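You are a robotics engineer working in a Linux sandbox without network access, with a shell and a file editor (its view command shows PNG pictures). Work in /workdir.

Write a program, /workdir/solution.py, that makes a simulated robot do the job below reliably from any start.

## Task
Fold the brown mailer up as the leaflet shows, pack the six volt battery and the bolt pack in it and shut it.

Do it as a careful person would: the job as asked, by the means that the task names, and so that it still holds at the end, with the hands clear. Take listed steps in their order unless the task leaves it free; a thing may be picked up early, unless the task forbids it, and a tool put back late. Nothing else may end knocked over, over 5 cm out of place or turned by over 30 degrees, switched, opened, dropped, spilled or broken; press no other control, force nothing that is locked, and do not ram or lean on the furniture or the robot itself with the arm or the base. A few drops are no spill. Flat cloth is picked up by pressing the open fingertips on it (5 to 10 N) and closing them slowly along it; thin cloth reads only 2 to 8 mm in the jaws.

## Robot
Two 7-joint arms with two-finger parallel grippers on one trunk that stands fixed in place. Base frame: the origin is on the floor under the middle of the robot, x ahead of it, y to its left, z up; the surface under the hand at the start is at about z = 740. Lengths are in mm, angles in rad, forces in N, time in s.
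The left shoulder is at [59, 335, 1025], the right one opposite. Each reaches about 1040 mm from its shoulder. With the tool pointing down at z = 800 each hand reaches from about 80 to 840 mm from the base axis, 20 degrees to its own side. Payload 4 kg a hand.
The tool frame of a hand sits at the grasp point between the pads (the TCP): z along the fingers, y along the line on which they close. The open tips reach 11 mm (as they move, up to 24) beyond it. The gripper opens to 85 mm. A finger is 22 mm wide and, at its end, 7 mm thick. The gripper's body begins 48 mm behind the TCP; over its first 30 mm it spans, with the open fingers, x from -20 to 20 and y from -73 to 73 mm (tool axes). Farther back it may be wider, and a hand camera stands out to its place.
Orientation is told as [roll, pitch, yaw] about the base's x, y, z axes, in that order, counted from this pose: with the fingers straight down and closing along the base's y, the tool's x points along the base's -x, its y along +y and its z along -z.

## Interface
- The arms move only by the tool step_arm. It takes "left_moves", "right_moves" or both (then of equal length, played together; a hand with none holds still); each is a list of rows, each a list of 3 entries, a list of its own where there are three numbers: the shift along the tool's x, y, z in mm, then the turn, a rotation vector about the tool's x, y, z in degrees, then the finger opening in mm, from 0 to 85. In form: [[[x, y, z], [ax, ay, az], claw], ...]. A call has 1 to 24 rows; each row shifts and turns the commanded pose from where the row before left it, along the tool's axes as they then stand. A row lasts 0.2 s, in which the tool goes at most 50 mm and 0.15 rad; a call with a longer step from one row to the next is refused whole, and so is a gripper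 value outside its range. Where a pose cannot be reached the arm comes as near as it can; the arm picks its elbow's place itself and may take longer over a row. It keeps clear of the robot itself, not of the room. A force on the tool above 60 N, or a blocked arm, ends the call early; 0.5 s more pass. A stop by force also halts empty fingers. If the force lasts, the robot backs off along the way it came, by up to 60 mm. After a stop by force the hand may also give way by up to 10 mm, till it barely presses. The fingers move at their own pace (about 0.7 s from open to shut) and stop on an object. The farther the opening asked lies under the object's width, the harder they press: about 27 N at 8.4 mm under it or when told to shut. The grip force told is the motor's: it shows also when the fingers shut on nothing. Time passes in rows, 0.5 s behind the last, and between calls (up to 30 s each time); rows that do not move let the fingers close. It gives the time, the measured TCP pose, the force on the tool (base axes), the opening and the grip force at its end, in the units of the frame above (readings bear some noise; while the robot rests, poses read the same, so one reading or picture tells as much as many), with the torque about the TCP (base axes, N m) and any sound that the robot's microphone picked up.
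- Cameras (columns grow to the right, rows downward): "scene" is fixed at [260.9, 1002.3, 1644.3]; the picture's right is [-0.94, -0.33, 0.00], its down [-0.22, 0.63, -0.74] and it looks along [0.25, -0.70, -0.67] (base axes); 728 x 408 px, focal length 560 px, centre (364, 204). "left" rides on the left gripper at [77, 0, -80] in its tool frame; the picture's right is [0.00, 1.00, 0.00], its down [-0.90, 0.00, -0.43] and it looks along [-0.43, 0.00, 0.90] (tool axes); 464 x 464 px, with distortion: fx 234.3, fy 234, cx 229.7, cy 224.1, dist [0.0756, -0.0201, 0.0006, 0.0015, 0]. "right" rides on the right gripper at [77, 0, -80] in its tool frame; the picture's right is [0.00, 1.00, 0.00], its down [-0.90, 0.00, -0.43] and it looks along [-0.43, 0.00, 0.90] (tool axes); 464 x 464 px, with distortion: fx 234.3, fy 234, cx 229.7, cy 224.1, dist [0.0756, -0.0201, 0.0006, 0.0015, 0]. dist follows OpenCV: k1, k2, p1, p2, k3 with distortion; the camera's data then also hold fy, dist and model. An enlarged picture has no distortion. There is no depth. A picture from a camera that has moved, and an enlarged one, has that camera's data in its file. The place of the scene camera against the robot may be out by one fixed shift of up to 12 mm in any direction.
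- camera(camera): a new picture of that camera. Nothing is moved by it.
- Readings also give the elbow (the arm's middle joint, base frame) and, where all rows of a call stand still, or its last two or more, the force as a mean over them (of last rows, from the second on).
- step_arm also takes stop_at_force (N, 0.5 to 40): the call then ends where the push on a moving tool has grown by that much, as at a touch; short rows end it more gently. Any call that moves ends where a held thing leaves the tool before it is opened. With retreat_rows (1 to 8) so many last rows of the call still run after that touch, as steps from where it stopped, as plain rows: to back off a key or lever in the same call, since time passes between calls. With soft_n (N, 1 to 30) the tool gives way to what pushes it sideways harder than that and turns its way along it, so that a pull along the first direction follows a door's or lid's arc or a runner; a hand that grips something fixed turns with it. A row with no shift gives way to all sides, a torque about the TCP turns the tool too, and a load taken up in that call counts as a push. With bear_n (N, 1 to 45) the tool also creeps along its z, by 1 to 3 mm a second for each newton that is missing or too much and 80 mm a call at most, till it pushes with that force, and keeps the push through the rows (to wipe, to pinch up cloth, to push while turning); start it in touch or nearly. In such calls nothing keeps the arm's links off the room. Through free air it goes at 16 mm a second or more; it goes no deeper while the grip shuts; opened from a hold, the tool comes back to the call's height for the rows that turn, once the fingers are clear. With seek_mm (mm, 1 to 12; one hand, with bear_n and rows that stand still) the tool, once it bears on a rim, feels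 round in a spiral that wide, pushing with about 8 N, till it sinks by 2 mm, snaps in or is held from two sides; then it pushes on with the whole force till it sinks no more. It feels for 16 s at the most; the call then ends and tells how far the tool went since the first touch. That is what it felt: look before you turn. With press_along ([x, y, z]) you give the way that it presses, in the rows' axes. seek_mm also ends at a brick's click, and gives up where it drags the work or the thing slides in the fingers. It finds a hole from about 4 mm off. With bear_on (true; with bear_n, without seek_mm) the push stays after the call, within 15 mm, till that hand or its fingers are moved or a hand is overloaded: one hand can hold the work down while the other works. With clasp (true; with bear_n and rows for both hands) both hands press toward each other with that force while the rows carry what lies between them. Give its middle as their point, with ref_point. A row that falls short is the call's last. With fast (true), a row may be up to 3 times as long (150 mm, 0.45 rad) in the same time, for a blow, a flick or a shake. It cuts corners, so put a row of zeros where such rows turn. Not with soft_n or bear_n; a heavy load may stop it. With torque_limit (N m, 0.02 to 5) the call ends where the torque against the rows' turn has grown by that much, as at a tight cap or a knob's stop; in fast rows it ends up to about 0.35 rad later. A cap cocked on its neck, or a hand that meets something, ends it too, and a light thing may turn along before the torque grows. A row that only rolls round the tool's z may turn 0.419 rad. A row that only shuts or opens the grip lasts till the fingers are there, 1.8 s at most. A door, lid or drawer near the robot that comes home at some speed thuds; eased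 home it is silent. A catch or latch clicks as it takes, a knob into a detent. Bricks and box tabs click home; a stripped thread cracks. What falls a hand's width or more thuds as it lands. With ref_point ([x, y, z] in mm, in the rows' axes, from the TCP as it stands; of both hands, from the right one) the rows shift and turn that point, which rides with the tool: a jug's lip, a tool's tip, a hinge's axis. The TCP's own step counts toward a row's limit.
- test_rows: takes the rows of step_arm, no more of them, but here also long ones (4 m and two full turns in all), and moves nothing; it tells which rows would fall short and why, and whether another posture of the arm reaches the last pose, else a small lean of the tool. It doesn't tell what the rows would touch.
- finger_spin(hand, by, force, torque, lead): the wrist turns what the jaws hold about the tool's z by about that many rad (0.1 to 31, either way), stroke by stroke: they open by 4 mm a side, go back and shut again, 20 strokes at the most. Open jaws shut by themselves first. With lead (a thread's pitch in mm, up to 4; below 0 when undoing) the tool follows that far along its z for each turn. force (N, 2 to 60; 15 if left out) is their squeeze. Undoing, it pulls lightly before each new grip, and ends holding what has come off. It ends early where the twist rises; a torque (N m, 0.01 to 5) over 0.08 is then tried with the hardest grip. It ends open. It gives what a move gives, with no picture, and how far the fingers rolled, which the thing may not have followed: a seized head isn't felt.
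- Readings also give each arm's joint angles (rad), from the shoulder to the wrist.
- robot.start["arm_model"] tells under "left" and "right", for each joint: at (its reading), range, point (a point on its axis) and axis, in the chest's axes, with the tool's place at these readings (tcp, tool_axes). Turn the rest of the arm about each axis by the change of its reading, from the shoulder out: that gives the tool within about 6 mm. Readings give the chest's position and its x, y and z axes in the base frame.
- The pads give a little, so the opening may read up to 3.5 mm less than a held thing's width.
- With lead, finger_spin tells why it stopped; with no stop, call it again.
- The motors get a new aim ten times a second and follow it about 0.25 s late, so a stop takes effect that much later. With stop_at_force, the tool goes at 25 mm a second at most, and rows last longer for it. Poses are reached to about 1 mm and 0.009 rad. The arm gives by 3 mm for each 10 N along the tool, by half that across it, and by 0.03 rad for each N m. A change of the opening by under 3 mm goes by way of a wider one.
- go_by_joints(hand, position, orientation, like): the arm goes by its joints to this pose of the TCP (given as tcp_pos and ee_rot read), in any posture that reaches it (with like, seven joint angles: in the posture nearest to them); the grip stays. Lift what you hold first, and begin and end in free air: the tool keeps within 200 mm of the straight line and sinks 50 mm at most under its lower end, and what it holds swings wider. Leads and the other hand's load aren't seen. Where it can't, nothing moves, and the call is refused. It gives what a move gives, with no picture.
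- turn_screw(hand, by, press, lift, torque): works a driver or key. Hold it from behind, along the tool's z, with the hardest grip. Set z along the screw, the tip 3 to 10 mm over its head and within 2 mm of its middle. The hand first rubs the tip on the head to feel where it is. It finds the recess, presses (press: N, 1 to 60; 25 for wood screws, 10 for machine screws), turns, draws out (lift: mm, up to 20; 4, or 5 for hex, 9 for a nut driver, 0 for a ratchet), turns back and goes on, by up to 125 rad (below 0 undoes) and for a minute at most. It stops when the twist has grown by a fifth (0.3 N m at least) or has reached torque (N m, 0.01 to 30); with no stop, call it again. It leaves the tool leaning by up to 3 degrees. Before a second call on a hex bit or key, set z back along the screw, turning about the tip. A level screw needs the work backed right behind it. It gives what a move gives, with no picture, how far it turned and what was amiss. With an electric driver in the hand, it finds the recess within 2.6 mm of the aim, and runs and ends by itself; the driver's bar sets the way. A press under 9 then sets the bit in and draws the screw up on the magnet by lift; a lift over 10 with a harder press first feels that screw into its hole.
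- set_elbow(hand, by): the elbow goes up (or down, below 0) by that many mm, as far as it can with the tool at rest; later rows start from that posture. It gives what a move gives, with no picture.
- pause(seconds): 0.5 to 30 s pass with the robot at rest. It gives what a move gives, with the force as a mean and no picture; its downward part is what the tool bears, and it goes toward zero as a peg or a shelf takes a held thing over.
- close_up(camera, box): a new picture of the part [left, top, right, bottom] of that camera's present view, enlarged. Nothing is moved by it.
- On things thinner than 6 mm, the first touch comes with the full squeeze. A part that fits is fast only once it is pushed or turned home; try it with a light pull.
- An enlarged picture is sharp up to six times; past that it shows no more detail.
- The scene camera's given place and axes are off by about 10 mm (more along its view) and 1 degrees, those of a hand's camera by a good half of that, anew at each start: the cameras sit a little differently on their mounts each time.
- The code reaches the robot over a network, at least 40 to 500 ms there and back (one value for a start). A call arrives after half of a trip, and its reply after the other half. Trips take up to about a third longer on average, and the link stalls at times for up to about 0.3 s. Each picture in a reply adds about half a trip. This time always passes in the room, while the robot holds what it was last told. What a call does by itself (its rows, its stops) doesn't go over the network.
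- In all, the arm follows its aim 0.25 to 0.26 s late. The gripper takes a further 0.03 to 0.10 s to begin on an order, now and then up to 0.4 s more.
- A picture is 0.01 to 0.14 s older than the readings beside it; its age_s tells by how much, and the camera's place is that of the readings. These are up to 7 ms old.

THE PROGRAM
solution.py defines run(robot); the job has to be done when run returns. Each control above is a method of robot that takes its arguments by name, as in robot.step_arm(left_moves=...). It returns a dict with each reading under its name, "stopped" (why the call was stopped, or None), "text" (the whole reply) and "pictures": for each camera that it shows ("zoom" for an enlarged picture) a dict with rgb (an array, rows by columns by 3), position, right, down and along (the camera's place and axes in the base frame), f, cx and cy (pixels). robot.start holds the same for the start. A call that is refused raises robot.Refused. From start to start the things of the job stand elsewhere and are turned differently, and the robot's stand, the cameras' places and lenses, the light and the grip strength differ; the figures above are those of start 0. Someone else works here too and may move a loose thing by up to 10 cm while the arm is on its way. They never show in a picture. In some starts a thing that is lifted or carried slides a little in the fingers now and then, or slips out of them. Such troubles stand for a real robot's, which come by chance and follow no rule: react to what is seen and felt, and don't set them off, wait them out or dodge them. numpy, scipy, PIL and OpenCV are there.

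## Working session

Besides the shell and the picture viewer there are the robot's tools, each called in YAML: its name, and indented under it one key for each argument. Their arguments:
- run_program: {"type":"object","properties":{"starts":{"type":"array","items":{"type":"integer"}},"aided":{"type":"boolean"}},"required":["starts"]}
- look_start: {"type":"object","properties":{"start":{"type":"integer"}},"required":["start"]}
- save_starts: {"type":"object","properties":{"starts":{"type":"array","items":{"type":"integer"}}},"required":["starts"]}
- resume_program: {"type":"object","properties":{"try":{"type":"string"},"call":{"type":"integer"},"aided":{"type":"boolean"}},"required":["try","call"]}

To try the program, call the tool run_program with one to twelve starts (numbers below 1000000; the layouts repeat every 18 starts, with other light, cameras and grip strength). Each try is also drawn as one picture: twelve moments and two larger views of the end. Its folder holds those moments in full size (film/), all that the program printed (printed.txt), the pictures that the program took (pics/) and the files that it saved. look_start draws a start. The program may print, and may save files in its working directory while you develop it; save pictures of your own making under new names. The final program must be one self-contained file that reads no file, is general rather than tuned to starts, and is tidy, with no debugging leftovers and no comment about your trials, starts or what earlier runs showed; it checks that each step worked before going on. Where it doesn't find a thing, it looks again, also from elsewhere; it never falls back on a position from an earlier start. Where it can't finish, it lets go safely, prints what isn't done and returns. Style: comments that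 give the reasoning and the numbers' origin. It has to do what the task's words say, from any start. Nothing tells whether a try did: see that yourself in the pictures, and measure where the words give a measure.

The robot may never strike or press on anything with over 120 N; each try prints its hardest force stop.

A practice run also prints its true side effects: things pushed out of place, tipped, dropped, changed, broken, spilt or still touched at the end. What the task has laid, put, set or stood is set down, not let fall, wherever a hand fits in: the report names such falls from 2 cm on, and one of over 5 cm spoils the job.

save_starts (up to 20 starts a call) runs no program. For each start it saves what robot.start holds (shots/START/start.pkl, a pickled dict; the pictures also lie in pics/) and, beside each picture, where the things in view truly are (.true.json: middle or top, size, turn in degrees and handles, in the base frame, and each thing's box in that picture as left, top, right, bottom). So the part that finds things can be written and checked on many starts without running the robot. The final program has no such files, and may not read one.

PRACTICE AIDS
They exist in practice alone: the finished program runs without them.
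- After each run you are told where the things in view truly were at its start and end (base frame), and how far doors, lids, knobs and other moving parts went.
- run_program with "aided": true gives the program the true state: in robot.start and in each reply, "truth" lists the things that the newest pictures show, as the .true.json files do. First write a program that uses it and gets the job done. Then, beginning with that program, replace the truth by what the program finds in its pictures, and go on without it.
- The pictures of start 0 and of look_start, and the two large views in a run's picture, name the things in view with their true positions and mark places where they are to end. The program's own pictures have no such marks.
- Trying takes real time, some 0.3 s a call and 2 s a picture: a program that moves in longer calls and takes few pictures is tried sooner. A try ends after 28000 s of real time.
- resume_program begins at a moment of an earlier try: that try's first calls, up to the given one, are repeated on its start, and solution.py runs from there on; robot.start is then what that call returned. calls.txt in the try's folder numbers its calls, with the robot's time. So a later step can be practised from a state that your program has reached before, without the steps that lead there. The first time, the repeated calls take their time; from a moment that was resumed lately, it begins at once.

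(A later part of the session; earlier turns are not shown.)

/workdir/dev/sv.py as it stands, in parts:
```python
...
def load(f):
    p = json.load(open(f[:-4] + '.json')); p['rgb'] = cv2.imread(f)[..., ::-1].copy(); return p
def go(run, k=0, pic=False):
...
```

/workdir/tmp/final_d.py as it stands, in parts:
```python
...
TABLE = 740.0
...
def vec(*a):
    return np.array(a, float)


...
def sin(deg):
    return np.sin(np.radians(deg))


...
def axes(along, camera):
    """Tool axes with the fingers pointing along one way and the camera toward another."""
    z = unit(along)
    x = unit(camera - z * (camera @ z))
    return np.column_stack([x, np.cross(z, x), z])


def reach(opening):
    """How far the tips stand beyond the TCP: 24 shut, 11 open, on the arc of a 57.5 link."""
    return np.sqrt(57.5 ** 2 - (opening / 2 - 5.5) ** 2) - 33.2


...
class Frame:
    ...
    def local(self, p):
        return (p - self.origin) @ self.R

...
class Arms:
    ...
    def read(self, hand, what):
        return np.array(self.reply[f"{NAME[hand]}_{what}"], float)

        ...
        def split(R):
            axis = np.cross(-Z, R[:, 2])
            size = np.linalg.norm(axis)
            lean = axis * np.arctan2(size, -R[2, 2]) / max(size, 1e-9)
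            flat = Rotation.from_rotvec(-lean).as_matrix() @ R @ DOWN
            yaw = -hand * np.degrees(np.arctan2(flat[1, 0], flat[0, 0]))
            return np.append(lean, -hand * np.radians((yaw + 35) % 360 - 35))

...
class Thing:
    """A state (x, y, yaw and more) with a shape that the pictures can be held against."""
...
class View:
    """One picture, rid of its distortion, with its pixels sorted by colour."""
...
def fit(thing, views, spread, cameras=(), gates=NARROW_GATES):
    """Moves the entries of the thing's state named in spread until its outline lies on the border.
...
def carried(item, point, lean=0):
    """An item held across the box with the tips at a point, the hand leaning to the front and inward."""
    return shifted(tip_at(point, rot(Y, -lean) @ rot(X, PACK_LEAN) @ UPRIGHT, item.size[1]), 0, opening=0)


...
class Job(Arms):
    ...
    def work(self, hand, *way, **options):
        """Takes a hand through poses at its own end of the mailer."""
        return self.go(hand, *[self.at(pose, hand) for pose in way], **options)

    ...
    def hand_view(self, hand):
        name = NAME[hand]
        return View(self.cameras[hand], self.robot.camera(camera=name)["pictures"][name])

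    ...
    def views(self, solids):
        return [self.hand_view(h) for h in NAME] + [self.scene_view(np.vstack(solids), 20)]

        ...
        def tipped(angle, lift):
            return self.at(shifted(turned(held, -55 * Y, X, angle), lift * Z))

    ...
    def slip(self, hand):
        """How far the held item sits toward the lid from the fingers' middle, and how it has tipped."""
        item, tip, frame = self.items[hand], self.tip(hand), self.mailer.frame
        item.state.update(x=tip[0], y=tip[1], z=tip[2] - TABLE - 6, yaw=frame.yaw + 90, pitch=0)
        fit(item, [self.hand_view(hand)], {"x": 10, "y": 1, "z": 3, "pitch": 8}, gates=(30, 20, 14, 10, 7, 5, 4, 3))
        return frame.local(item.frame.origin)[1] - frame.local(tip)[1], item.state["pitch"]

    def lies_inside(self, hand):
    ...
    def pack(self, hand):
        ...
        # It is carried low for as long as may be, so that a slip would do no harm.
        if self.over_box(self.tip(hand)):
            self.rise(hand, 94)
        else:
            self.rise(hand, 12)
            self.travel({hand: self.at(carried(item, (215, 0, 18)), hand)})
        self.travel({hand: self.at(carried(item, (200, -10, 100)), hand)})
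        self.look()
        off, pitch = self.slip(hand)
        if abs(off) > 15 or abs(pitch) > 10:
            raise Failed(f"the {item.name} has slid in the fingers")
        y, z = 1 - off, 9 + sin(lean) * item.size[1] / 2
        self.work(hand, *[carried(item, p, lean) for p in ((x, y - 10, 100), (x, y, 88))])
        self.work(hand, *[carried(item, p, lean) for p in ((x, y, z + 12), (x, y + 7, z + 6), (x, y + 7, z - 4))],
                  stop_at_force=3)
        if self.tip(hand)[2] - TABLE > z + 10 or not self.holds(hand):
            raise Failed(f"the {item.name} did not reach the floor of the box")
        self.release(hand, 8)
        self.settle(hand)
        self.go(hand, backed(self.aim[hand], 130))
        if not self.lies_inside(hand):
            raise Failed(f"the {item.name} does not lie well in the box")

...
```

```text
truly, at the start (base frame, mm): brown mailer middle [631.0, -3.0, 741.0], turned 59.0 degrees; six volt battery middle [450.0, 389.0, 752.0], turned -122.0 degrees; brown mailer inside top [627.0, -1.0, 743.0], turned 59.0 degrees; bolt pack middle [654.0, -236.0, 749.0], turned 133.0 degrees; brown mailer left inner wall middle [528.0, -177.0, 741.0], turned to 0.0 degrees (shut 90.0, open 0.0); brown mailer left wall top middle [546.0, -145.0, 741.0], turned to 0.0 degrees (shut 90.0, open 0.0); brown mailer left outer wall middle [566.0, -113.0, 741.0], turned to -0.0 degrees (shut 90.0, open 0.0); brown mailer left back ear middle [498.0, -57.0, 741.0], turned to 0.0 degrees (shut 90.0, open 0.0); brown mailer left front ear middle [647.0, -146.0, 741.0], turned to -0.0 degrees (shut 90.0, open 0.0); brown mailer left lid wing middle [426.0, -6.0, 741.0], turned to 0.0 degrees (shut 90.0, open 0.0); brown mailer right lid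 wing middle [536.0, 178.0, 741.0], turned to 0.0 degrees (shut 90.0, open 0.0); brown mailer back wall middle [555.0, 42.0, 741.0], turned to -0.0 degrees (shut 90.0, open 0.0); brown mailer front wall middle [706.0, -48.0, 741.0], turned to 0.0 degrees (shut 90.0, open 0.0); brown mailer tuck flap middle [410.0, 128.0, 741.0], turned to -0.0 degrees (shut 90.0, open 0.0); brown mailer lid middle [481.0, 86.0, 741.0], turned to -0.0 degrees (shut 90.0, open 0.0); brown mailer right back ear middle [615.0, 139.0, 741.0], turned to 0.0 degrees (shut 90.0, open 0.0)
truly, at the end (base frame, mm): brown mailer middle [488.0, -11.0, 741.0], turned -88.0 degrees; brown mailer left wall top middle [485.0, 80.0, 810.0], turned to 90.0 degrees (shut 90.0, open 0.0); brown mailer right wall top middle [491.0, -101.0, 809.0], turned to 92.8 degrees (shut 90.0, open 0.0); brown mailer left outer wall middle [485.0, 83.0, 776.0], turned to 89.6 degrees (shut 90.0, open 0.0); brown mailer right outer wall middle [491.0, -104.0, 776.0], turned to 89.6 degrees (shut 90.0, open 0.0); brown mailer right front ear middle [460.0, -101.0, 775.0], turned to 89.9 degrees (shut 90.0, open 0.0); brown mailer left inner wall middle [485.0, 76.0, 776.0], turned to 89.4 degrees (shut 90.0, open 0.0); brown mailer left front ear middle [454.0, 79.0, 775.0], turned to 89.5 degrees (shut 90.0, open 0.0); brown mailer right inner wall middle [491.0, -97.0, 776.0], turned to 86.5 degrees (shut 90.0, open 0.0); brown mailer left lid wing middle [487.0, 70.0, 782.0], turned to 92.4 degrees (shut 90.0, open 0.0); brown mailer lid middle [488.0, -11.0, 807.0], turned to 91.3 degrees (shut 90.0, open 0.0); brown mailer back wall middle [541.0, -9.0, 776.0], turned to 91.1 degrees (shut 90.0, open 0.0);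 brown mailer tuck flap middle [437.0, -12.0, 775.0], turned to 88.3 degrees (shut 90.0, open 0.0); brown mailer front wall middle [433.0, -12.0, 775.0], turned to 87.9 degrees (shut 90.0, open 0.0)
truly, parts that move: brown mailer left inner wall turns from 90 (shut) to 0 (open) degrees: 0 at the start, 0 to 107.7 on the way, 89.4 at the end; brown mailer left wall top turns from 90 (shut) to 0 (open) degrees: 0 at the start, -0.9 to 98.8 on the way, 90 at the end; brown mailer left outer wall turns from 90 (shut) to 0 (open) degrees: -0 at the start, -2.9 to 90.4 on the way, 89.6 at the end; brown mailer left back ear turns from 90 (shut) to 0 (open) degrees: 0 at the start, -44.4 to 158 on the way, 89.5 at the end; brown mailer left front ear turns from 90 (shut) to 0 (open) degrees: -0 at the start, -26.3 to 159.4 on the way, 89.5 at the end; brown mailer left lid wing turns from 90 (shut) to 0 (open) degrees: 0 at the start, 0 to 160.3 on the way, 92.4 at the end; brown mailer right lid wing turns from 90 (shut) to 0 (open) degrees: 0 at the start, 0 to 164.6 on the way, 93.8 at the end; brown mailer back wall turns from 90 (shut) to 0 (open) degrees: -0 at the start, -0.4 to 152.1 on the way, 91.1 at the end
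packing the battery: the battery did not reach the floor of the box
The mailer is folded, packed and shut.

start 2033: the program ran to its end; ended at 785 s after 440 calls; force stops 0; side effects: none; picture: runs/060_start2033/film.png
truly, at the start (base frame, mm): brown mailer middle [527.0, -59.0, 741.0], turned -117.0 degrees; six volt battery middle [675.0, 338.0, 752.0], turned -2.0 degrees; brown mailer inside top [531.0, -61.0, 743.0], turned -117.0 degrees; bolt pack middle [579.0, -372.0, 749.0], turned 127.0 degrees; brown mailer left front ear middle [503.0, 82.0, 741.0], turned to -0.0 degrees (shut 90.0, open 0.0); brown mailer left inner wall middle [620.0, 120.0, 741.0], turned to 0.0 degrees (shut 90.0, open 0.0); brown mailer left wall top middle [603.0, 87.0, 741.0], turned to 0.0 degrees (shut 90.0, open 0.0); brown mailer left outer wall middle [586.0, 54.0, 741.0], turned to -0.0 degrees (shut 90.0, open 0.0); brown mailer right inner wall middle [434.0, -238.0, 741.0], turned to 0.0 degrees (shut 90.0, open 0.0); brown mailer right wall top middle [451.0, -206.0, 741.0], turned to 0.0 degrees (shut 90.0, open 0.0); brown mailer right outer wall middle [468.0, -173.0, 741.0], turned to -0.0 degrees (shut 90.0, open 0.0); brown mailer right back ear middle [552.0, -200.0, 741.0], turned to 0.0 degrees (shut 90.0, open 0.0); brown mailer front wall middle [449.0, -19.0, 741.0], turned to 0.0 degrees (shut 90.0, open 0.0); brown mailer left back ear middle [656.0, 2.0, 741.0], turned to 0.0 degrees (shut 90.0, open 0.0); brown mailer right front ear middle [398.0, -121.0, 741.0], turned to -0.0 degrees (shut 90.0, open 0.0); brown mailer right lid wing middle [633.0, -235.0, 741.0], turned to 0.0 degrees (shut 90.0, open 0.0)
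truly, at the end (base frame, mm): brown mailer middle [499.0, -14.0, 741.0], turned -91.0 degrees; brown mailer left wall top middle [501.0, 77.0, 810.0], turned to 89.6 degrees (shut 90.0, open 0.0); brown mailer right wall top middle [497.0, -104.0, 809.0], turned to 91.1 degrees (shut 90.0, open 0.0); brown mailer left outer wall middle [501.0, 80.0, 776.0], turned to 89.6 degrees (shut 90.0, open 0.0); brown mailer right outer wall middle [497.0, -107.0, 776.0], turned to 89.6 degrees (shut 90.0, open 0.0); brown mailer left front ear middle [470.0, 77.0, 774.0], turned to 89.5 degrees (shut 90.0, open 0.0); brown mailer left inner wall middle [500.0, 73.0, 776.0], turned to 89.8 degrees (shut 90.0, open 0.0); brown mailer right inner wall middle [497.0, -100.0, 776.0], turned to 88.3 degrees (shut 90.0, open 0.0); brown mailer right lid wing middle [499.0, -93.0, 782.0], turned to 96.5 degrees (shut 90.0, open 0.0); brown mailer lid middle [499.0, -14.0, 807.0], turned to 91.3 degrees (shut 90.0, open 0.0); brown mailer tuck flap middle [447.0, -13.0, 774.0], turned to 88.3 degrees (shut 90.0, open 0.0); brown mailer front wall middle [444.0, -12.0, 775.0], turned to 89.1 degrees (shut 90.0, open 0.0); brown mailer back wall middle [552.0, -15.0, 776.0], turned to 91.1 degrees (shut 90.0, open 0.0); leaflet middle [914.0, -135.0, 873.0], turned -85.0 degrees
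truly, parts that move: brown mailer left front ear turns from 90 (shut) to 0 (open) degrees: -0 at the start, -21.8 to 158.9 on the way, 89.5 at the end; brown mailer left inner wall turns from 90 (shut) to 0 (open) degrees: 0 at the start, 0 to 107 on the way, 89.8 at the end; brown mailer left wall top turns from 90 (shut) to 0 (open) degrees: 0 at the start, -0.8 to 98.8 on the way, 89.6 at the end; brown mailer left outer wall turns from 90 (shut) to 0 (open) degrees: -0 at the start, -3.4 to 90.4 on the way, 89.6 at the end; brown mailer right inner wall turns from 90 (shut) to 0 (open) degrees: 0 at the start, 0 to 100.8 on the way, 88.3 at the end; brown mailer right wall top turns from 90 (shut) to 0 (open) degrees: 0 at the start, 0 to 98.6 on the way, 91.1 at the end; brown mailer right outer wall turns from 90 (shut) to 0 (open) degrees: -0 at the start, -0 to 90.4 on the way, 89.6 at the end; brown mailer right back ear turns from 90 (shut) to 0 (open) degrees: 0 at the start, -36.9 to 155.8 on the way, 89.7 at the end
The mailer is folded, packed and shut.
```

```bash
cd /workdir && ls runs/060_start2032 runs/060_start2032/film | tr '\n' ' '; echo; cat dev/cat.py; for r in 060_start2032 059_start2023 059_start2020; do echo $r; ls runs/$r/pics/*.png | xargs -n1 basename | sed 's/.png//' | awk -F_ '$1>270 && $1<400' | tr '\n' ' '; echo; done; grep -v 'step_arm$\|camera$\|close_up$\|pause$' runs/060_start2032/calls.txt | head
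```

```text
runs/060_start2032: calls.txt film film.png pics printed.txt solution.py  runs/060_start2032/film: 00_0s.png 01_46s.png 02_70s.png 03_110s.png 04_140s.png 05_198s.png 06_265s.png 07_374s.png 08_468s.png 09_649s.png 10_759s.png 11_891s.png 
import sys
from PIL import Image
d=sys.argv[1]; ims=[Image.open(f'/workdir/runs/{d}/{n}' if '/' in n else f'/workdir/runs/{d}/pics/{n}.png').convert('RGB') for n in sys.argv[2:]]
H=460; ims=[m.resize((m.width*H//m.height,H)) for m in ims]
W=Image.new('RGB',(sum(m.width for m in ims),H)); x=0
for m in ims: W.paste(m,(x,0)); x+=m.width
W.save('/workdir/tmp/v.png')
060_start2032
294_left 295_right 296_zoom 299_left 300_right 301_zoom 305_left 306_right 307_zoom 313_left 314_right 315_zoom 319_left 321_right 322_zoom 346_left 347_right 348_zoom 351_left 358_left 359_right 360_zoom 361_left 371_left 372_right 373_zoom 376_left 383_left 384_right 385_zoom 386_left 393_left 395_left 396_right 397_zoom 
059_start2023
286_left 287_right 288_zoom 290_left 291_right 292_zoom 296_left 297_right 298_zoom 304_left 305_right 306_zoom 311_left 312_right 313_zoom 337_left 338_right 339_zoom 342_left 350_left 351_right 352_zoom 353_left 362_left 363_right 364_zoom 367_left 374_left 375_right 376_zoom 377_left 384_left 386_left 387_right 388_zoom 391_right 398_left 399_right 
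059_start2020
279_left 280_right 281_zoom 284_left 285_right 286_zoom 290_left 291_right 292_zoom 298_left 299_right 300_zoom 304_left 305_right 306_zoom 331_left 332_right 333_zoom 336_left 343_left 344_right 345_zoom 346_left 352_left 353_right 354_zoom 357_left 360_left 367_left 368_right 369_zoom 370_left 380_left 381_right 382_zoom 385_left 392_left 393_right 394_zoom 395_left 
1 2.5 s go_by_joints
2 4.4 s go_by_joints
```

```bash
cd /workdir && python3 - <<'E'
from PIL import Image
rows=[('060_start2032',['361_left','373_zoom','376_left','386_left']),('059_start2023',['353_left','364_zoom','367_left','377_left']),('059_start2020',['370_left','382_zoom','385_left','395_left'])]
W=Image.new('RGB',(1700,1020))
for j,(d,ns) in enumerate(rows):
    x=0
    for n in ns:
        m=Image.open(f'runs/{d}/pics/{n}.png').convert('RGB'); m=m.resize((m.width*340//m.height,340)); W.paste(m,(x,340*j)); x+=m.width
W.save('tmp/v.png')
E
sed -n '361,372p' runs/060_start2032/calls.txt | tr '\n' ';'; echo;  sed -n '353,363p' runs/059_start2023/calls.txt | tr '\n' ';'; echo; sed -n '370,381p' runs/059_start2020/calls.txt | tr '\n' ';'
```

```text
361 673.0 s camera;362 673.6 s camera;363 674.1 s close_up;364 674.8 s camera;365 676.9 s step_arm;366 681.3 s step_arm;367 682.9 s step_arm;368 685.2 s step_arm;369 687.8 s step_arm;370 688.2 s camera;371 691.4 s step_arm;372 691.8 s camera;
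353 612.6 s step_arm;354 615.0 s step_arm;355 616.8 s step_arm;356 617.0 s camera;357 617.2 s camera;358 617.4 s close_up;359 617.8 s camera;360 619.5 s step_arm;361 623.5 s step_arm;362 624.6 s step_arm;363 626.0 s step_arm;
370 575.2 s step_arm;371 576.4 s step_arm;372 576.5 s camera;373 576.7 s camera;374 576.9 s close_up;375 577.2 s camera;376 578.9 s step_arm;377 583.0 s step_arm;378 584.0 s step_arm;379 585.4 s step_arm;380 587.0 s step_arm;381 587.1 s camera;
```

View /workdir/tmp/v.png

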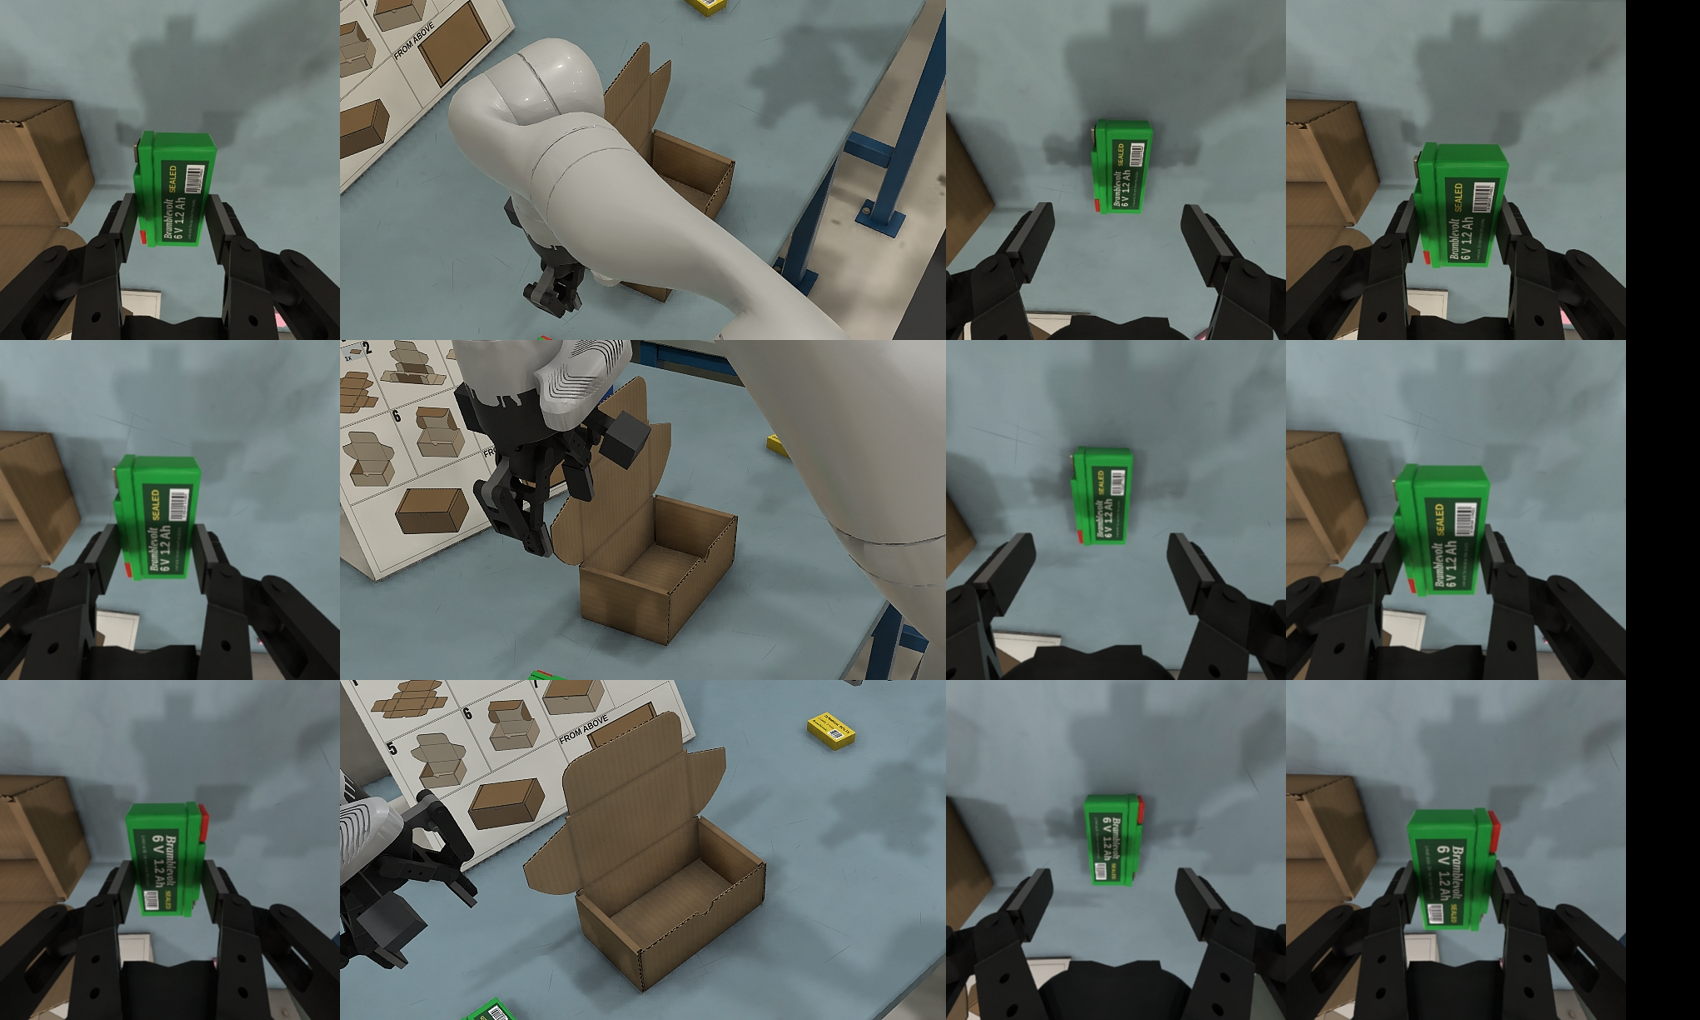

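```bash
cd /workdir && cat > tmp/f8.py <<'E'
import sys; sys.argv=['x']
exec(open('/workdir/dev/sv.py').read().split("if __name__ == '__main__':\n    for r")[0])
import os, io, contextlib
from multiprocessing import Pool
M=np.array([[0,1,0],[-0.9026,0,-0.4305],[-0.4305,0,0.9026]])
def f(r):
    with contextlib.redirect_stdout(io.StringIO()): views,_=go(r)
    cam={'left':views[0].camera,'right':views[1].camera}; out=[]
    fs=sorted(glob.glob(f'/workdir/runs/{r}/pics/*.png')); names=[os.path.basename(x)[:-4] for x in fs]
    for a,b in zip(names,names[1:]):
        if 'zoom' in a and int(b[:3])==int(a[:3])+1 and 'zoom' not in b:
            p=load(f'/workdir/runs/{r}/pics/{b}.png'); h=b[4:]; v=View(cam[h],p); R=v.axes.T@M; tcp=v.position-R@vec(77,0,-80)
            item=Thing('b','green',(97,49,24)) if h=='left' else Thing('p','yellow',(66,40,18))
            tip=tcp+R[:,2]*reach(item.size[1]-2)
            if abs(tip[2]-840)>6: continue
            yaw=np.degrees(np.arctan2(-R[1,0],-R[0,0])); s=''
            for sz in (3,10):
                item.state.update(x=tip[0],y=tip[1],z=tip[2]-TABLE-6,yaw=yaw,pitch=0)
                u=fit(item,[v],{"x":10,"y":1,"z":sz,"pitch":8},gates=(30,20,14,10,7,5,4,3))
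                s+=f" | off {item.state['x']-tip[0]:.1f} sag {tip[2]-TABLE-6-item.state['z']:.1f}±{u['z']:.1f} p {item.state['pitch']:.1f}"
            out.append(f'{r[9:]} {b}{s}')
    return out
rs=sorted(r for r in os.listdir('/workdir/runs') if r[:3] in ('059','060'))
with Pool(2) as p:
    for o in p.map(f,rs): print('\n'.join(o))
E
python3 tmp/f8.py
```

```text
2016 342_left | off -0.2 sag 0.5±0.4 p 1.5 | off -0.2 sag 0.5±0.4 p 1.5
2016 366_right | off 0.6 sag 2.3±0.3 p -0.1 | off 0.6 sag 2.3±0.3 p -0.1
2017 335_left | off 2.1 sag 2.1±0.3 p 1.2 | off 2.2 sag 2.2±0.3 p 1.2
2017 359_right | off 1.7 sag -0.5±0.4 p 0.0 | off 1.7 sag -0.5±0.4 p 0.0
2018 350_left | off -1.1 sag 0.3±0.4 p 1.5 | off -1.1 sag 0.3±0.4 p 1.5
2018 374_right | off -1.1 sag -0.6±0.3 p 0.0 | off -1.1 sag -0.7±0.3 p 0.0
2019 365_left | off 1.0 sag 0.4±0.5 p 1.3 | off 1.0 sag 0.5±0.5 p 1.2
2019 388_right | off -0.2 sag 0.2±0.4 p -0.1 | off -0.2 sag 0.2±0.5 p -0.1
2020 346_left | off 13.1 sag 16.5±1.0 p 19.5 | off 15.4 sag 19.1±1.0 p 18.3
2020 370_left | off 1.6 sag 13.0±0.5 p 2.2 | off 1.9 sag 13.3±0.4 p 2.0
2020 395_left | off 1.5 sag 1.0±0.4 p 1.7 | off 1.5 sag 1.1±0.4 p 1.7
2020 419_right | off 0.6 sag 0.4±0.5 p 0.5 | off 0.6 sag 0.4±0.5 p 0.5

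2022 354_left | off 4.2 sag 4.7±0.3 p -2.8 | off 4.4 sag 4.9±0.3 p -3.0
2022 378_right | off 0.7 sag -1.6±0.5 p 0.2 | off 0.6 sag -1.6±0.5 p 0.2
2023 353_left | off -2.4 sag 12.8±0.3 p 2.3 | off -2.0 sag 13.5±0.6 p 1.8
2023 377_left | off 2.4 sag 5.6±0.3 p -2.4 | off 2.4 sag 5.7±0.3 p -2.5
2023 401_right | off 0.7 sag 5.7±0.4 p 1.6 | off 0.8 sag 5.8±0.4 p 1.5
2024 358_left | off -2.2 sag -0.1±0.5 p 1.6 | off -2.2 sag -0.1±0.5 p 1.6
2024 382_right | off -0.0 sag -1.4±0.4 p 0.3 | off -0.0 sag -1.4±0.4 p 0.3
2021 363_left | off 3.2 sag 7.7±0.6 p 1.2 | off 3.2 sag 8.0±0.6 p 1.5
2021 387_right | off 2.4 sag 1.1±0.3 p 0.3 | off 2.4 sag 1.1±0.3 p 0.3
2025 364_left | off 5.5 sag 6.6±0.4 p -1.7 | off 5.6 sag 6.7±0.4 p -1.8
2025 388_right | off 0.2 sag -0.3±0.4 p 0.3 | off 0.2 sag -0.3±0.4 p 0.3
2026 365_left | off 1.7 sag 3.7±0.5 p -0.5 | off 1.9 sag 4.0±0.5 p -0.8
2026 389_right | off -1.9 sag -0.1±0.6 p 0.5 | off -1.9 sag -0.1±0.6 p 0.5
2027 353_left | off 4.9 sag 4.7±0.4 p -2.0 | off 5.0 sag 4.8±0.4 p -2.1
2027 377_right | off 0.4 sag -0.1±0.5 p 0.3 | off 0.4 sag -0.1±0.5 p 0.3
2028 346_left | off -0.2 sag 2.4±0.4 p 0.4 | off 0.1 sag 2.8±0.5 p 0.0
2028 369_right | off 0.9 sag -1.0±0.4 p 0.5 | off 0.8 sag -1.0±0.4 p 0.5
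2029 359_left | off 0.5 sag 6.6±0.3 p 0.2 | off 0.5 sag 6.6±0.3 p 0.1
2029 383_right | off 0.5 sag 2.0±0.6 p 1.1 | off 0.5 sag 2.1±0.6 p 1.0
2030 352_left | off -0.0 sag -0.4±0.5 p -0.6 | off -0.0 sag -0.4±0.5 p -0.6
2030 376_right | off 2.0 sag 0.7±0.4 p 0.2 | off 2.0 sag 0.7±0.4 p 0.2
2031 360_left | off 1.6 sag 1.1±0.4 p 0.4 | off 1.6 sag 1.1±0.4 p 0.4
2031 384_right | off -1.0 sag -0.0±0.3 p -0.3 | off -1.0 sag -0.0±0.3 p -0.3
2032 361_left | off 0.5 sag 14.4±0.4 p 2.5 | off 0.8 sag 14.8±0.4 p 2.3
2032 386_left | off 4.7 sag 2.4±0.4 p -1.5 | off 4.8 sag 2.5±0.4 p -1.6
2032 410_right | off 0.7 sag 1.4±0.3 p 0.5 | off 0.7 sag 1.4±0.3 p 0.5
2033 351_left | off -0.4 sag 1.1±0.4 p 1.5 | off -0.4 sag 1.2±0.4 p 1.5
2033 375_right | off 1.3 sag 0.2±0.4 p 0.2 | off 1.3 sag 0.2±0.4 p 0.2
```

```bash
cd /workdir && md5sum solution.py tmp/final_d.py && python3 - <<'E'
p='src/e_job.py'; s=open(p).read()
def rep(old,new):
    global s
    assert s.count(old)==1, old
    s=s.replace(old,new)
rep('''        """How far the held item sits toward the lid from the fingers' middle, and how it has tipped."""
        item, tip, frame = self.items[hand], self.tip(hand), self.mailer.frame
        item.state.update(x=tip[0], y=tip[1], z=tip[2] - TABLE - 6, yaw=frame.yaw + 90, pitch=0)
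        fit(item, [self.hand_view(hand)], {"x": 10, "y": 1, "z": 3, "pitch": 8}, gates=(30, 20, 14, 10, 7, 5, 4, 3))
        return frame.local(item.frame.origin)[1] - frame.local(tip)[1], item.state["pitch"]
''','''        """How far the held item has slid in the fingers toward the lid and downward, and how it has tipped."""
        item, tip, frame = self.items[hand], self.tip(hand), self.mailer.frame
        gripped = tip[2] - TABLE - 6
        item.state.update(x=tip[0], y=tip[1], z=gripped, yaw=frame.yaw + 90, pitch=0)
        fit(item, [self.hand_view(hand)], {"x": 10, "y": 1, "z": 3, "pitch": 8}, gates=(30, 20, 14, 10, 7, 5, 4, 3))
        off = frame.local(item.frame.origin)[1] - frame.local(tip)[1]
        return off, max(0, gripped - item.state["z"]), item.state["pitch"]
''')
rep('''        off, pitch = self.slip(hand)
''','''        off, sag, pitch = self.slip(hand)
''')
rep('''        y, z = 1 - off, 9 + sin(lean) * item.size[1] / 2
        self.work(hand, *[carried(item, p, lean) for p in ((x, y - 10, 100), (x, y, 88))])
        self.work(hand, *[carried(item, p, lean) for p in ((x, y, z + 12), (x, y + 7, z + 6), (x, y + 7, z - 4))],
                  stop_at_force=3)
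''','''        # The tips' height once the item's lower edge touches the floor, which is 3 thick.
        y, z = 1 - off, 9 + sag + sin(lean) * item.size[1] / 2
        self.work(hand, *[carried(item, p, lean) for p in ((x, y - 10, 100 + sag), (x, y, 88 + sag))])
        way = (x, y, z + 12), (x, y + 7, z + 6), (x, y + 7, z - sag - 4)
        self.work(hand, *[carried(item, p, lean) for p in way], stop_at_force=3)
''')
open(p,'w').write(s)
E
awk 'length>120' src/*.py; dev/mk.sh final; wc -l solution.py; md5sum solution.py; python3 -c "import solution"; cp solution.py tmp/final_e.py; sed -n '349,352p' runs/060_start2032/calls.txt
```

```text
d4a90856448e5812180f7bd2146dfd29  solution.py
d4a90856448e5812180f7bd2146dfd29  tmp/final_d.py
1406 solution.py
12849007c794fbd8765d6d6fd00a8121  solution.py
349 656.3 s camera
350 656.8 s camera
351 657.4 s close_up
352 659.8 s step_arm
```

run_program:
  starts: [2032,3006,3007,3008,3009,3010,3011,3012,3013,3014]

```text
start 2032: the program ran to its end; ended at 911 s after 480 calls; force stops 0; side effects: none; picture: runs/061_start2032/film.png
truly, at the start (base frame, mm): brown mailer middle [631.0, -3.0, 741.0], turned 59.0 degrees; six volt battery middle [450.0, 389.0, 752.0], turned -122.0 degrees; brown mailer inside top [627.0, -1.0, 743.0], turned 59.0 degrees; bolt pack middle [654.0, -236.0, 749.0], turned 133.0 degrees; brown mailer left inner wall middle [528.0, -177.0, 741.0], turned to 0.0 degrees (shut 90.0, open 0.0); brown mailer left wall top middle [546.0, -145.0, 741.0], turned to 0.0 degrees (shut 90.0, open 0.0); brown mailer left outer wall middle [566.0, -113.0, 741.0], turned to -0.0 degrees (shut 90.0, open 0.0); brown mailer left back ear middle [498.0, -57.0, 741.0], turned to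 0.0 degrees (shut 90.0, open 0.0); brown mailer left front ear middle [647.0, -146.0, 741.0], turned to -0.0 degrees (shut 90.0, open 0.0); brown mailer left lid wing middle [426.0, -6.0, 741.0], turned to 0.0 degrees (shut 90.0, open 0.0); brown mailer right lid wing middle [536.0, 178.0, 741.0], turned to 0.0 degrees (shut 90.0, open 0.0); brown mailer back wall middle [555.0, 42.0, 741.0], turned to -0.0 degrees (shut 90.0, open 0.0); brown mailer front wall middle [706.0, -48.0, 741.0], turned to 0.0 degrees (shut 90.0, open 0.0); brown mailer tuck flap middle [410.0, 128.0, 741.0], turned to -0.0 degrees (shut 90.0, open 0.0); brown mailer lid middle [481.0, 86.0, 741.0], turned to -0.0 degrees (shut 90.0, open 0.0); brown mailer right back ear middle [615.0, 139.0, 741.0], turned to 0.0 degrees (shut 90.0, open 0.0)
truly, at the end (base frame, mm): brown mailer middle [483.0, -5.0, 741.0], turned -87.0 degrees; brown mailer right wall top middle [489.0, -95.0, 809.0], turned to 92.7 degrees (shut 90.0, open 0.0); brown mailer left wall top middle [478.0, 86.0, 810.0], turned to 87.8 degrees (shut 90.0, open 0.0); brown mailer left outer wall middle [478.0, 89.0, 776.0], turned to 89.6 degrees (shut 90.0, open 0.0); brown mailer right outer wall middle [489.0, -98.0, 776.0], turned to 89.6 degrees (shut 90.0, open 0.0); brown mailer right front ear middle [458.0, -96.0, 775.0], turned to 89.9 degrees (shut 90.0, open 0.0); brown mailer left inner wall middle [478.0, 82.0, 776.0], turned to 91.5 degrees (shut 90.0, open 0.0); brown mailer right inner wall middle [488.0, -91.0, 776.0], turned to 86.7 degrees (shut 90.0, open 0.0); brown mailer left front ear middle [447.0, 84.0, 775.0], turned to 89.5 degrees (shut 90.0, open 0.0); brown mailer left lid wing middle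 [480.0, 76.0, 782.0], turned to 94.2 degrees (shut 90.0, open 0.0); brown mailer lid middle [484.0, -5.0, 807.0], turned to 91.3 degrees (shut 90.0, open 0.0); brown mailer tuck flap middle [432.0, -8.0, 775.0], turned to 88.3 degrees (shut 90.0, open 0.0); brown mailer front wall middle [428.0, -8.0, 775.0], turned to 88.3 degrees (shut 90.0, open 0.0); brown mailer back wall middle [537.0, -1.0, 776.0], turned to 91.1 degrees (shut 90.0, open 0.0)
truly, parts that move: brown mailer left inner wall turns from 90 (shut) to 0 (open) degrees: 0 at the start, 0 to 109.7 on the way, 91.5 at the end; brown mailer left wall top turns from 90 (shut) to 0 (open) degrees: 0 at the start, -0.9 to 98 on the way, 87.8 at the end; brown mailer left outer wall turns from 90 (shut) to 0 (open) degrees: -0 at the start, -2.1 to 90.4 on the way, 89.6 at the end; brown mailer left back ear turns from 90 (shut) to 0 (open) degrees: 0 at the start, -40.9 to 157.2 on the way, 89.5 at the end; brown mailer left front ear turns from 90 (shut) to 0 (open) degrees: -0 at the start, -24.4 to 163.6 on the way, 89.5 at the end; brown mailer left lid wing turns from 90 (shut) to 0 (open) degrees: 0 at the start, 0 to 162.3 on the way, 94.2 at the end; brown mailer right lid wing turns from 90 (shut) to 0 (open) degrees: 0 at the start, 0 to 157.9 on the way, 92 at the end; brown mailer back wall turns from 90 (shut) to 0 (open) degrees: -0 at the start, -0.3 to 151.2 on the way, 91.1 at the end
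packing the battery: stopped in row 5 (left hand): the held thing left the tool; the commanded pose is now the measured one
The mailer is folded, packed and shut.

start 3006: the program ran to its end; ended at 724 s after 436 calls; force stops 0; side effects: none; picture: runs/061_start3006/film.png
truly, at the start (base frame, mm): brown mailer middle [580.0, 47.0, 741.0], turned 32.0 degrees; six volt battery middle [547.0, 415.0, 752.0], turned 7.0 degrees; brown mailer inside top [578.0, 50.0, 743.0], turned 32.0 degrees; bolt pack middle [638.0, -213.0, 749.0], turned -1.0 degrees; brown mailer right lid wing middle [579.0, 252.0, 741.0], turned to 0.0 degrees (shut 90.0, open 0.0); brown mailer tuck flap middle [444.0, 266.0, 741.0], turned to -0.0 degrees (shut 90.0, open 0.0); brown mailer lid middle [488.0, 195.0, 741.0], turned to -0.0 degrees (shut 90.0, open 0.0); brown mailer right back ear middle [631.0, 181.0, 741.0], turned to 0.0 degrees (shut 90.0, open 0.0); brown mailer back wall middle [534.0, 122.0, 741.0], turned to -0.0 degrees (shut 90.0, open 0.0); brown mailer left lid wing middle [397.0, 139.0, 741.0], turned to 0.0 degrees (shut 90.0, open 0.0); brown mailer right outer wall middle [688.0, 114.0, 741.0], turned to -0.0 degrees (shut 90.0, open 0.0); brown mailer right wall top middle [720.0, 134.0, 741.0], turned to 0.0 degrees (shut 90.0, open 0.0); brown mailer left inner wall middle [409.0, -59.0, 741.0], turned to 0.0 degrees (shut 90.0, open 0.0); brown mailer left wall top middle [440.0, -40.0, 741.0], turned to 0.0 degrees (shut 90.0, open 0.0); brown mailer left front ear middle [529.0, -87.0, 741.0], turned to -0.0 degrees (shut 90.0, open 0.0); brown mailer right inner wall middle [751.0, 153.0, 741.0], turned to 0.0 degrees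 (shut 90.0, open 0.0)
truly, at the end (base frame, mm): brown mailer middle [489.0, -8.0, 741.0], turned -86.0 degrees; brown mailer left wall top middle [484.0, 82.0, 809.0], turned to 90.5 degrees (shut 90.0, open 0.0); brown mailer right wall top middle [495.0, -98.0, 809.0], turned to 92.4 degrees (shut 90.0, open 0.0); brown mailer left outer wall middle [484.0, 85.0, 776.0], turned to 89.6 degrees (shut 90.0, open 0.0); brown mailer right outer wall middle [495.0, -102.0, 776.0], turned to 89.6 degrees (shut 90.0, open 0.0); brown mailer left inner wall middle [484.0, 78.0, 776.0], turned to 88.9 degrees (shut 90.0, open 0.0); brown mailer right front ear middle [464.0, -100.0, 775.0], turned to 89.8 degrees (shut 90.0, open 0.0); brown mailer left lid wing middle [486.0, 72.0, 782.0], turned to 93.6 degrees (shut 90.0, open 0.0); brown mailer right inner wall middle [495.0, -94.0, 776.0], turned to 87.0 degrees (shut 90.0, open 0.0); brown mailer lid middle [490.0, -8.0, 807.0], turned to 91.3 degrees (shut 90.0, open 0.0); brown mailer back wall middle [543.0, -5.0, 776.0], turned to 91.1 degrees (shut 90.0, open 0.0); brown mailer tuck flap middle [438.0, -11.0, 774.0], turned to 88.3 degrees (shut 90.0, open 0.0); brown mailer front wall middle [435.0, -12.0, 775.0], turned to 88.9 degrees (shut 90.0, open 0.0)
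truly, parts that move: brown mailer right lid wing turns from 90 (shut) to 0 (open) degrees: 0 at the start, 0 to 165.1 on the way, 95.1 at the end; brown mailer tuck flap turns from 90 (shut) to 0 (open) degrees: -0 at the start, -0.1 to 115.5 on the way, 88.3 at the end; brown mailer lid turns from 90 (shut) to 0 (open) degrees: -0 at the start, -3.4 to 91.4 on the way, 91.3 at the end; brown mailer right back ear turns from 90 (shut) to 0 (open) degrees: 0 at the start, -31.8 to 156.6 on the way, 89.7 at the end; brown mailer back wall turns from 90 (shut) to 0 (open) degrees: -0 at the start, -0.4 to 149.1 on the way, 91.1 at the end; brown mailer left lid wing turns from 90 (shut) to 0 (open) degrees: 0 at the start, 0 to 161.2 on the way, 93.6 at the end; brown mailer right outer wall turns from 90 (shut) to 0 (open) degrees: -0 at the start, -0 to 90.4 on the way, 89.6 at the end; brown mailer right wall top turns from 90 (shut) to 0 (open) degrees: 0 at the start, 0 to 97.6 on the way, 92.4 at the end
The mailer is folded, packed and shut.

start 3007: the program ran to its end; ended at 710 s after 432 calls; force stops 0; side effects: none; picture: runs/061_start3007/film.png
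truly, at the start (base frame, mm): brown mailer middle [454.0, -105.0, 741.0], turned -161.0 degrees; six volt battery middle [381.0, 178.0, 752.0], turned 3.0 degrees; brown mailer inside top [455.0, -108.0, 743.0], turned -161.0 degrees; bolt pack middle [555.0, -489.0, 749.0], turned 43.0 degrees; brown mailer tuck flap middle [539.0, -347.0, 741.0], turned to -0.0 degrees (shut 90.0, open 0.0); brown mailer lid middle [512.0, -269.0, 741.0], turned to -0.0 degrees (shut 90.0, open 0.0); brown mailer left lid wing middle [613.0, -234.0, 741.0], turned to 0.0 degrees (shut 90.0, open 0.0); brown mailer right lid wing middle [410.0, -304.0, 741.0], turned to 0.0 degrees (shut 90.0, open 0.0); brown mailer back wall middle [483.0, -188.0, 741.0], turned to -0.0 degrees (shut 90.0, open 0.0); brown mailer left front ear middle [533.0, 15.0, 741.0], turned to -0.0 degrees (shut 90.0, open 0.0); brown mailer left back ear middle [590.0, -149.0, 741.0], turned to 0.0 degrees (shut 90.0, open 0.0); brown mailer left outer wall middle [574.0, -63.0, 741.0], turned to -0.0 degrees (shut 90.0, open 0.0); brown mailer left wall top middle [610.0, -50.0, 741.0], turned to 0.0 degrees (shut 90.0, open 0.0); brown mailer right back ear middle [375.0, -224.0, 741.0], turned to 0.0 degrees (shut 90.0, open 0.0); brown mailer left inner wall middle [644.0, -38.0, 741.0], turned to 0.0 degrees (shut 90.0, open 0.0); brown mailer front wall middle [425.0, -22.0, 741.0], turned to 0.0 degrees (shut 90.0, open 0.0)
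truly, at the end (base frame, mm): brown mailer middle [504.0, -6.0, 741.0], turned -90.0 degrees; brown mailer left wall top middle [504.0, 84.0, 810.0], turned to 88.4 degrees (shut 90.0, open 0.0); brown mailer right wall top middle [504.0, -97.0, 809.0], turned to 92.1 degrees (shut 90.0, open 0.0); brown mailer left outer wall middle [504.0, 87.0, 776.0], turned to 89.6 degrees (shut 90.0, open 0.0); brown mailer right outer wall middle [504.0, -100.0, 776.0], turned to 89.6 degrees (shut 90.0, open 0.0); brown mailer left inner wall middle [504.0, 80.0, 776.0], turned to 91.0 degrees (shut 90.0, open 0.0); brown mailer right inner wall middle [504.0, -93.0, 776.0], turned to 87.3 degrees (shut 90.0, open 0.0); brown mailer left lid wing middle [505.0, 74.0, 782.0], turned to 94.7 degrees (shut 90.0, open 0.0); brown mailer lid middle [504.0, -6.0, 807.0], turned to 91.3 degrees (shut 90.0, open 0.0); brown mailer tuck flap middle [452.0, -6.0, 774.0], turned to 88.3 degrees (shut 90.0, open 0.0); brown mailer back wall middle [557.0, -6.0, 776.0], turned to 91.1 degrees (shut 90.0, open 0.0); brown mailer front wall middle [449.0, -6.0, 775.0], turned to 89.1 degrees (shut 90.0, open 0.0); leaflet middle [875.0, -90.0, 873.0], turned -86.0 degrees; sticky notes middle [900.0, 340.0, 745.0], turned -99.0 degrees
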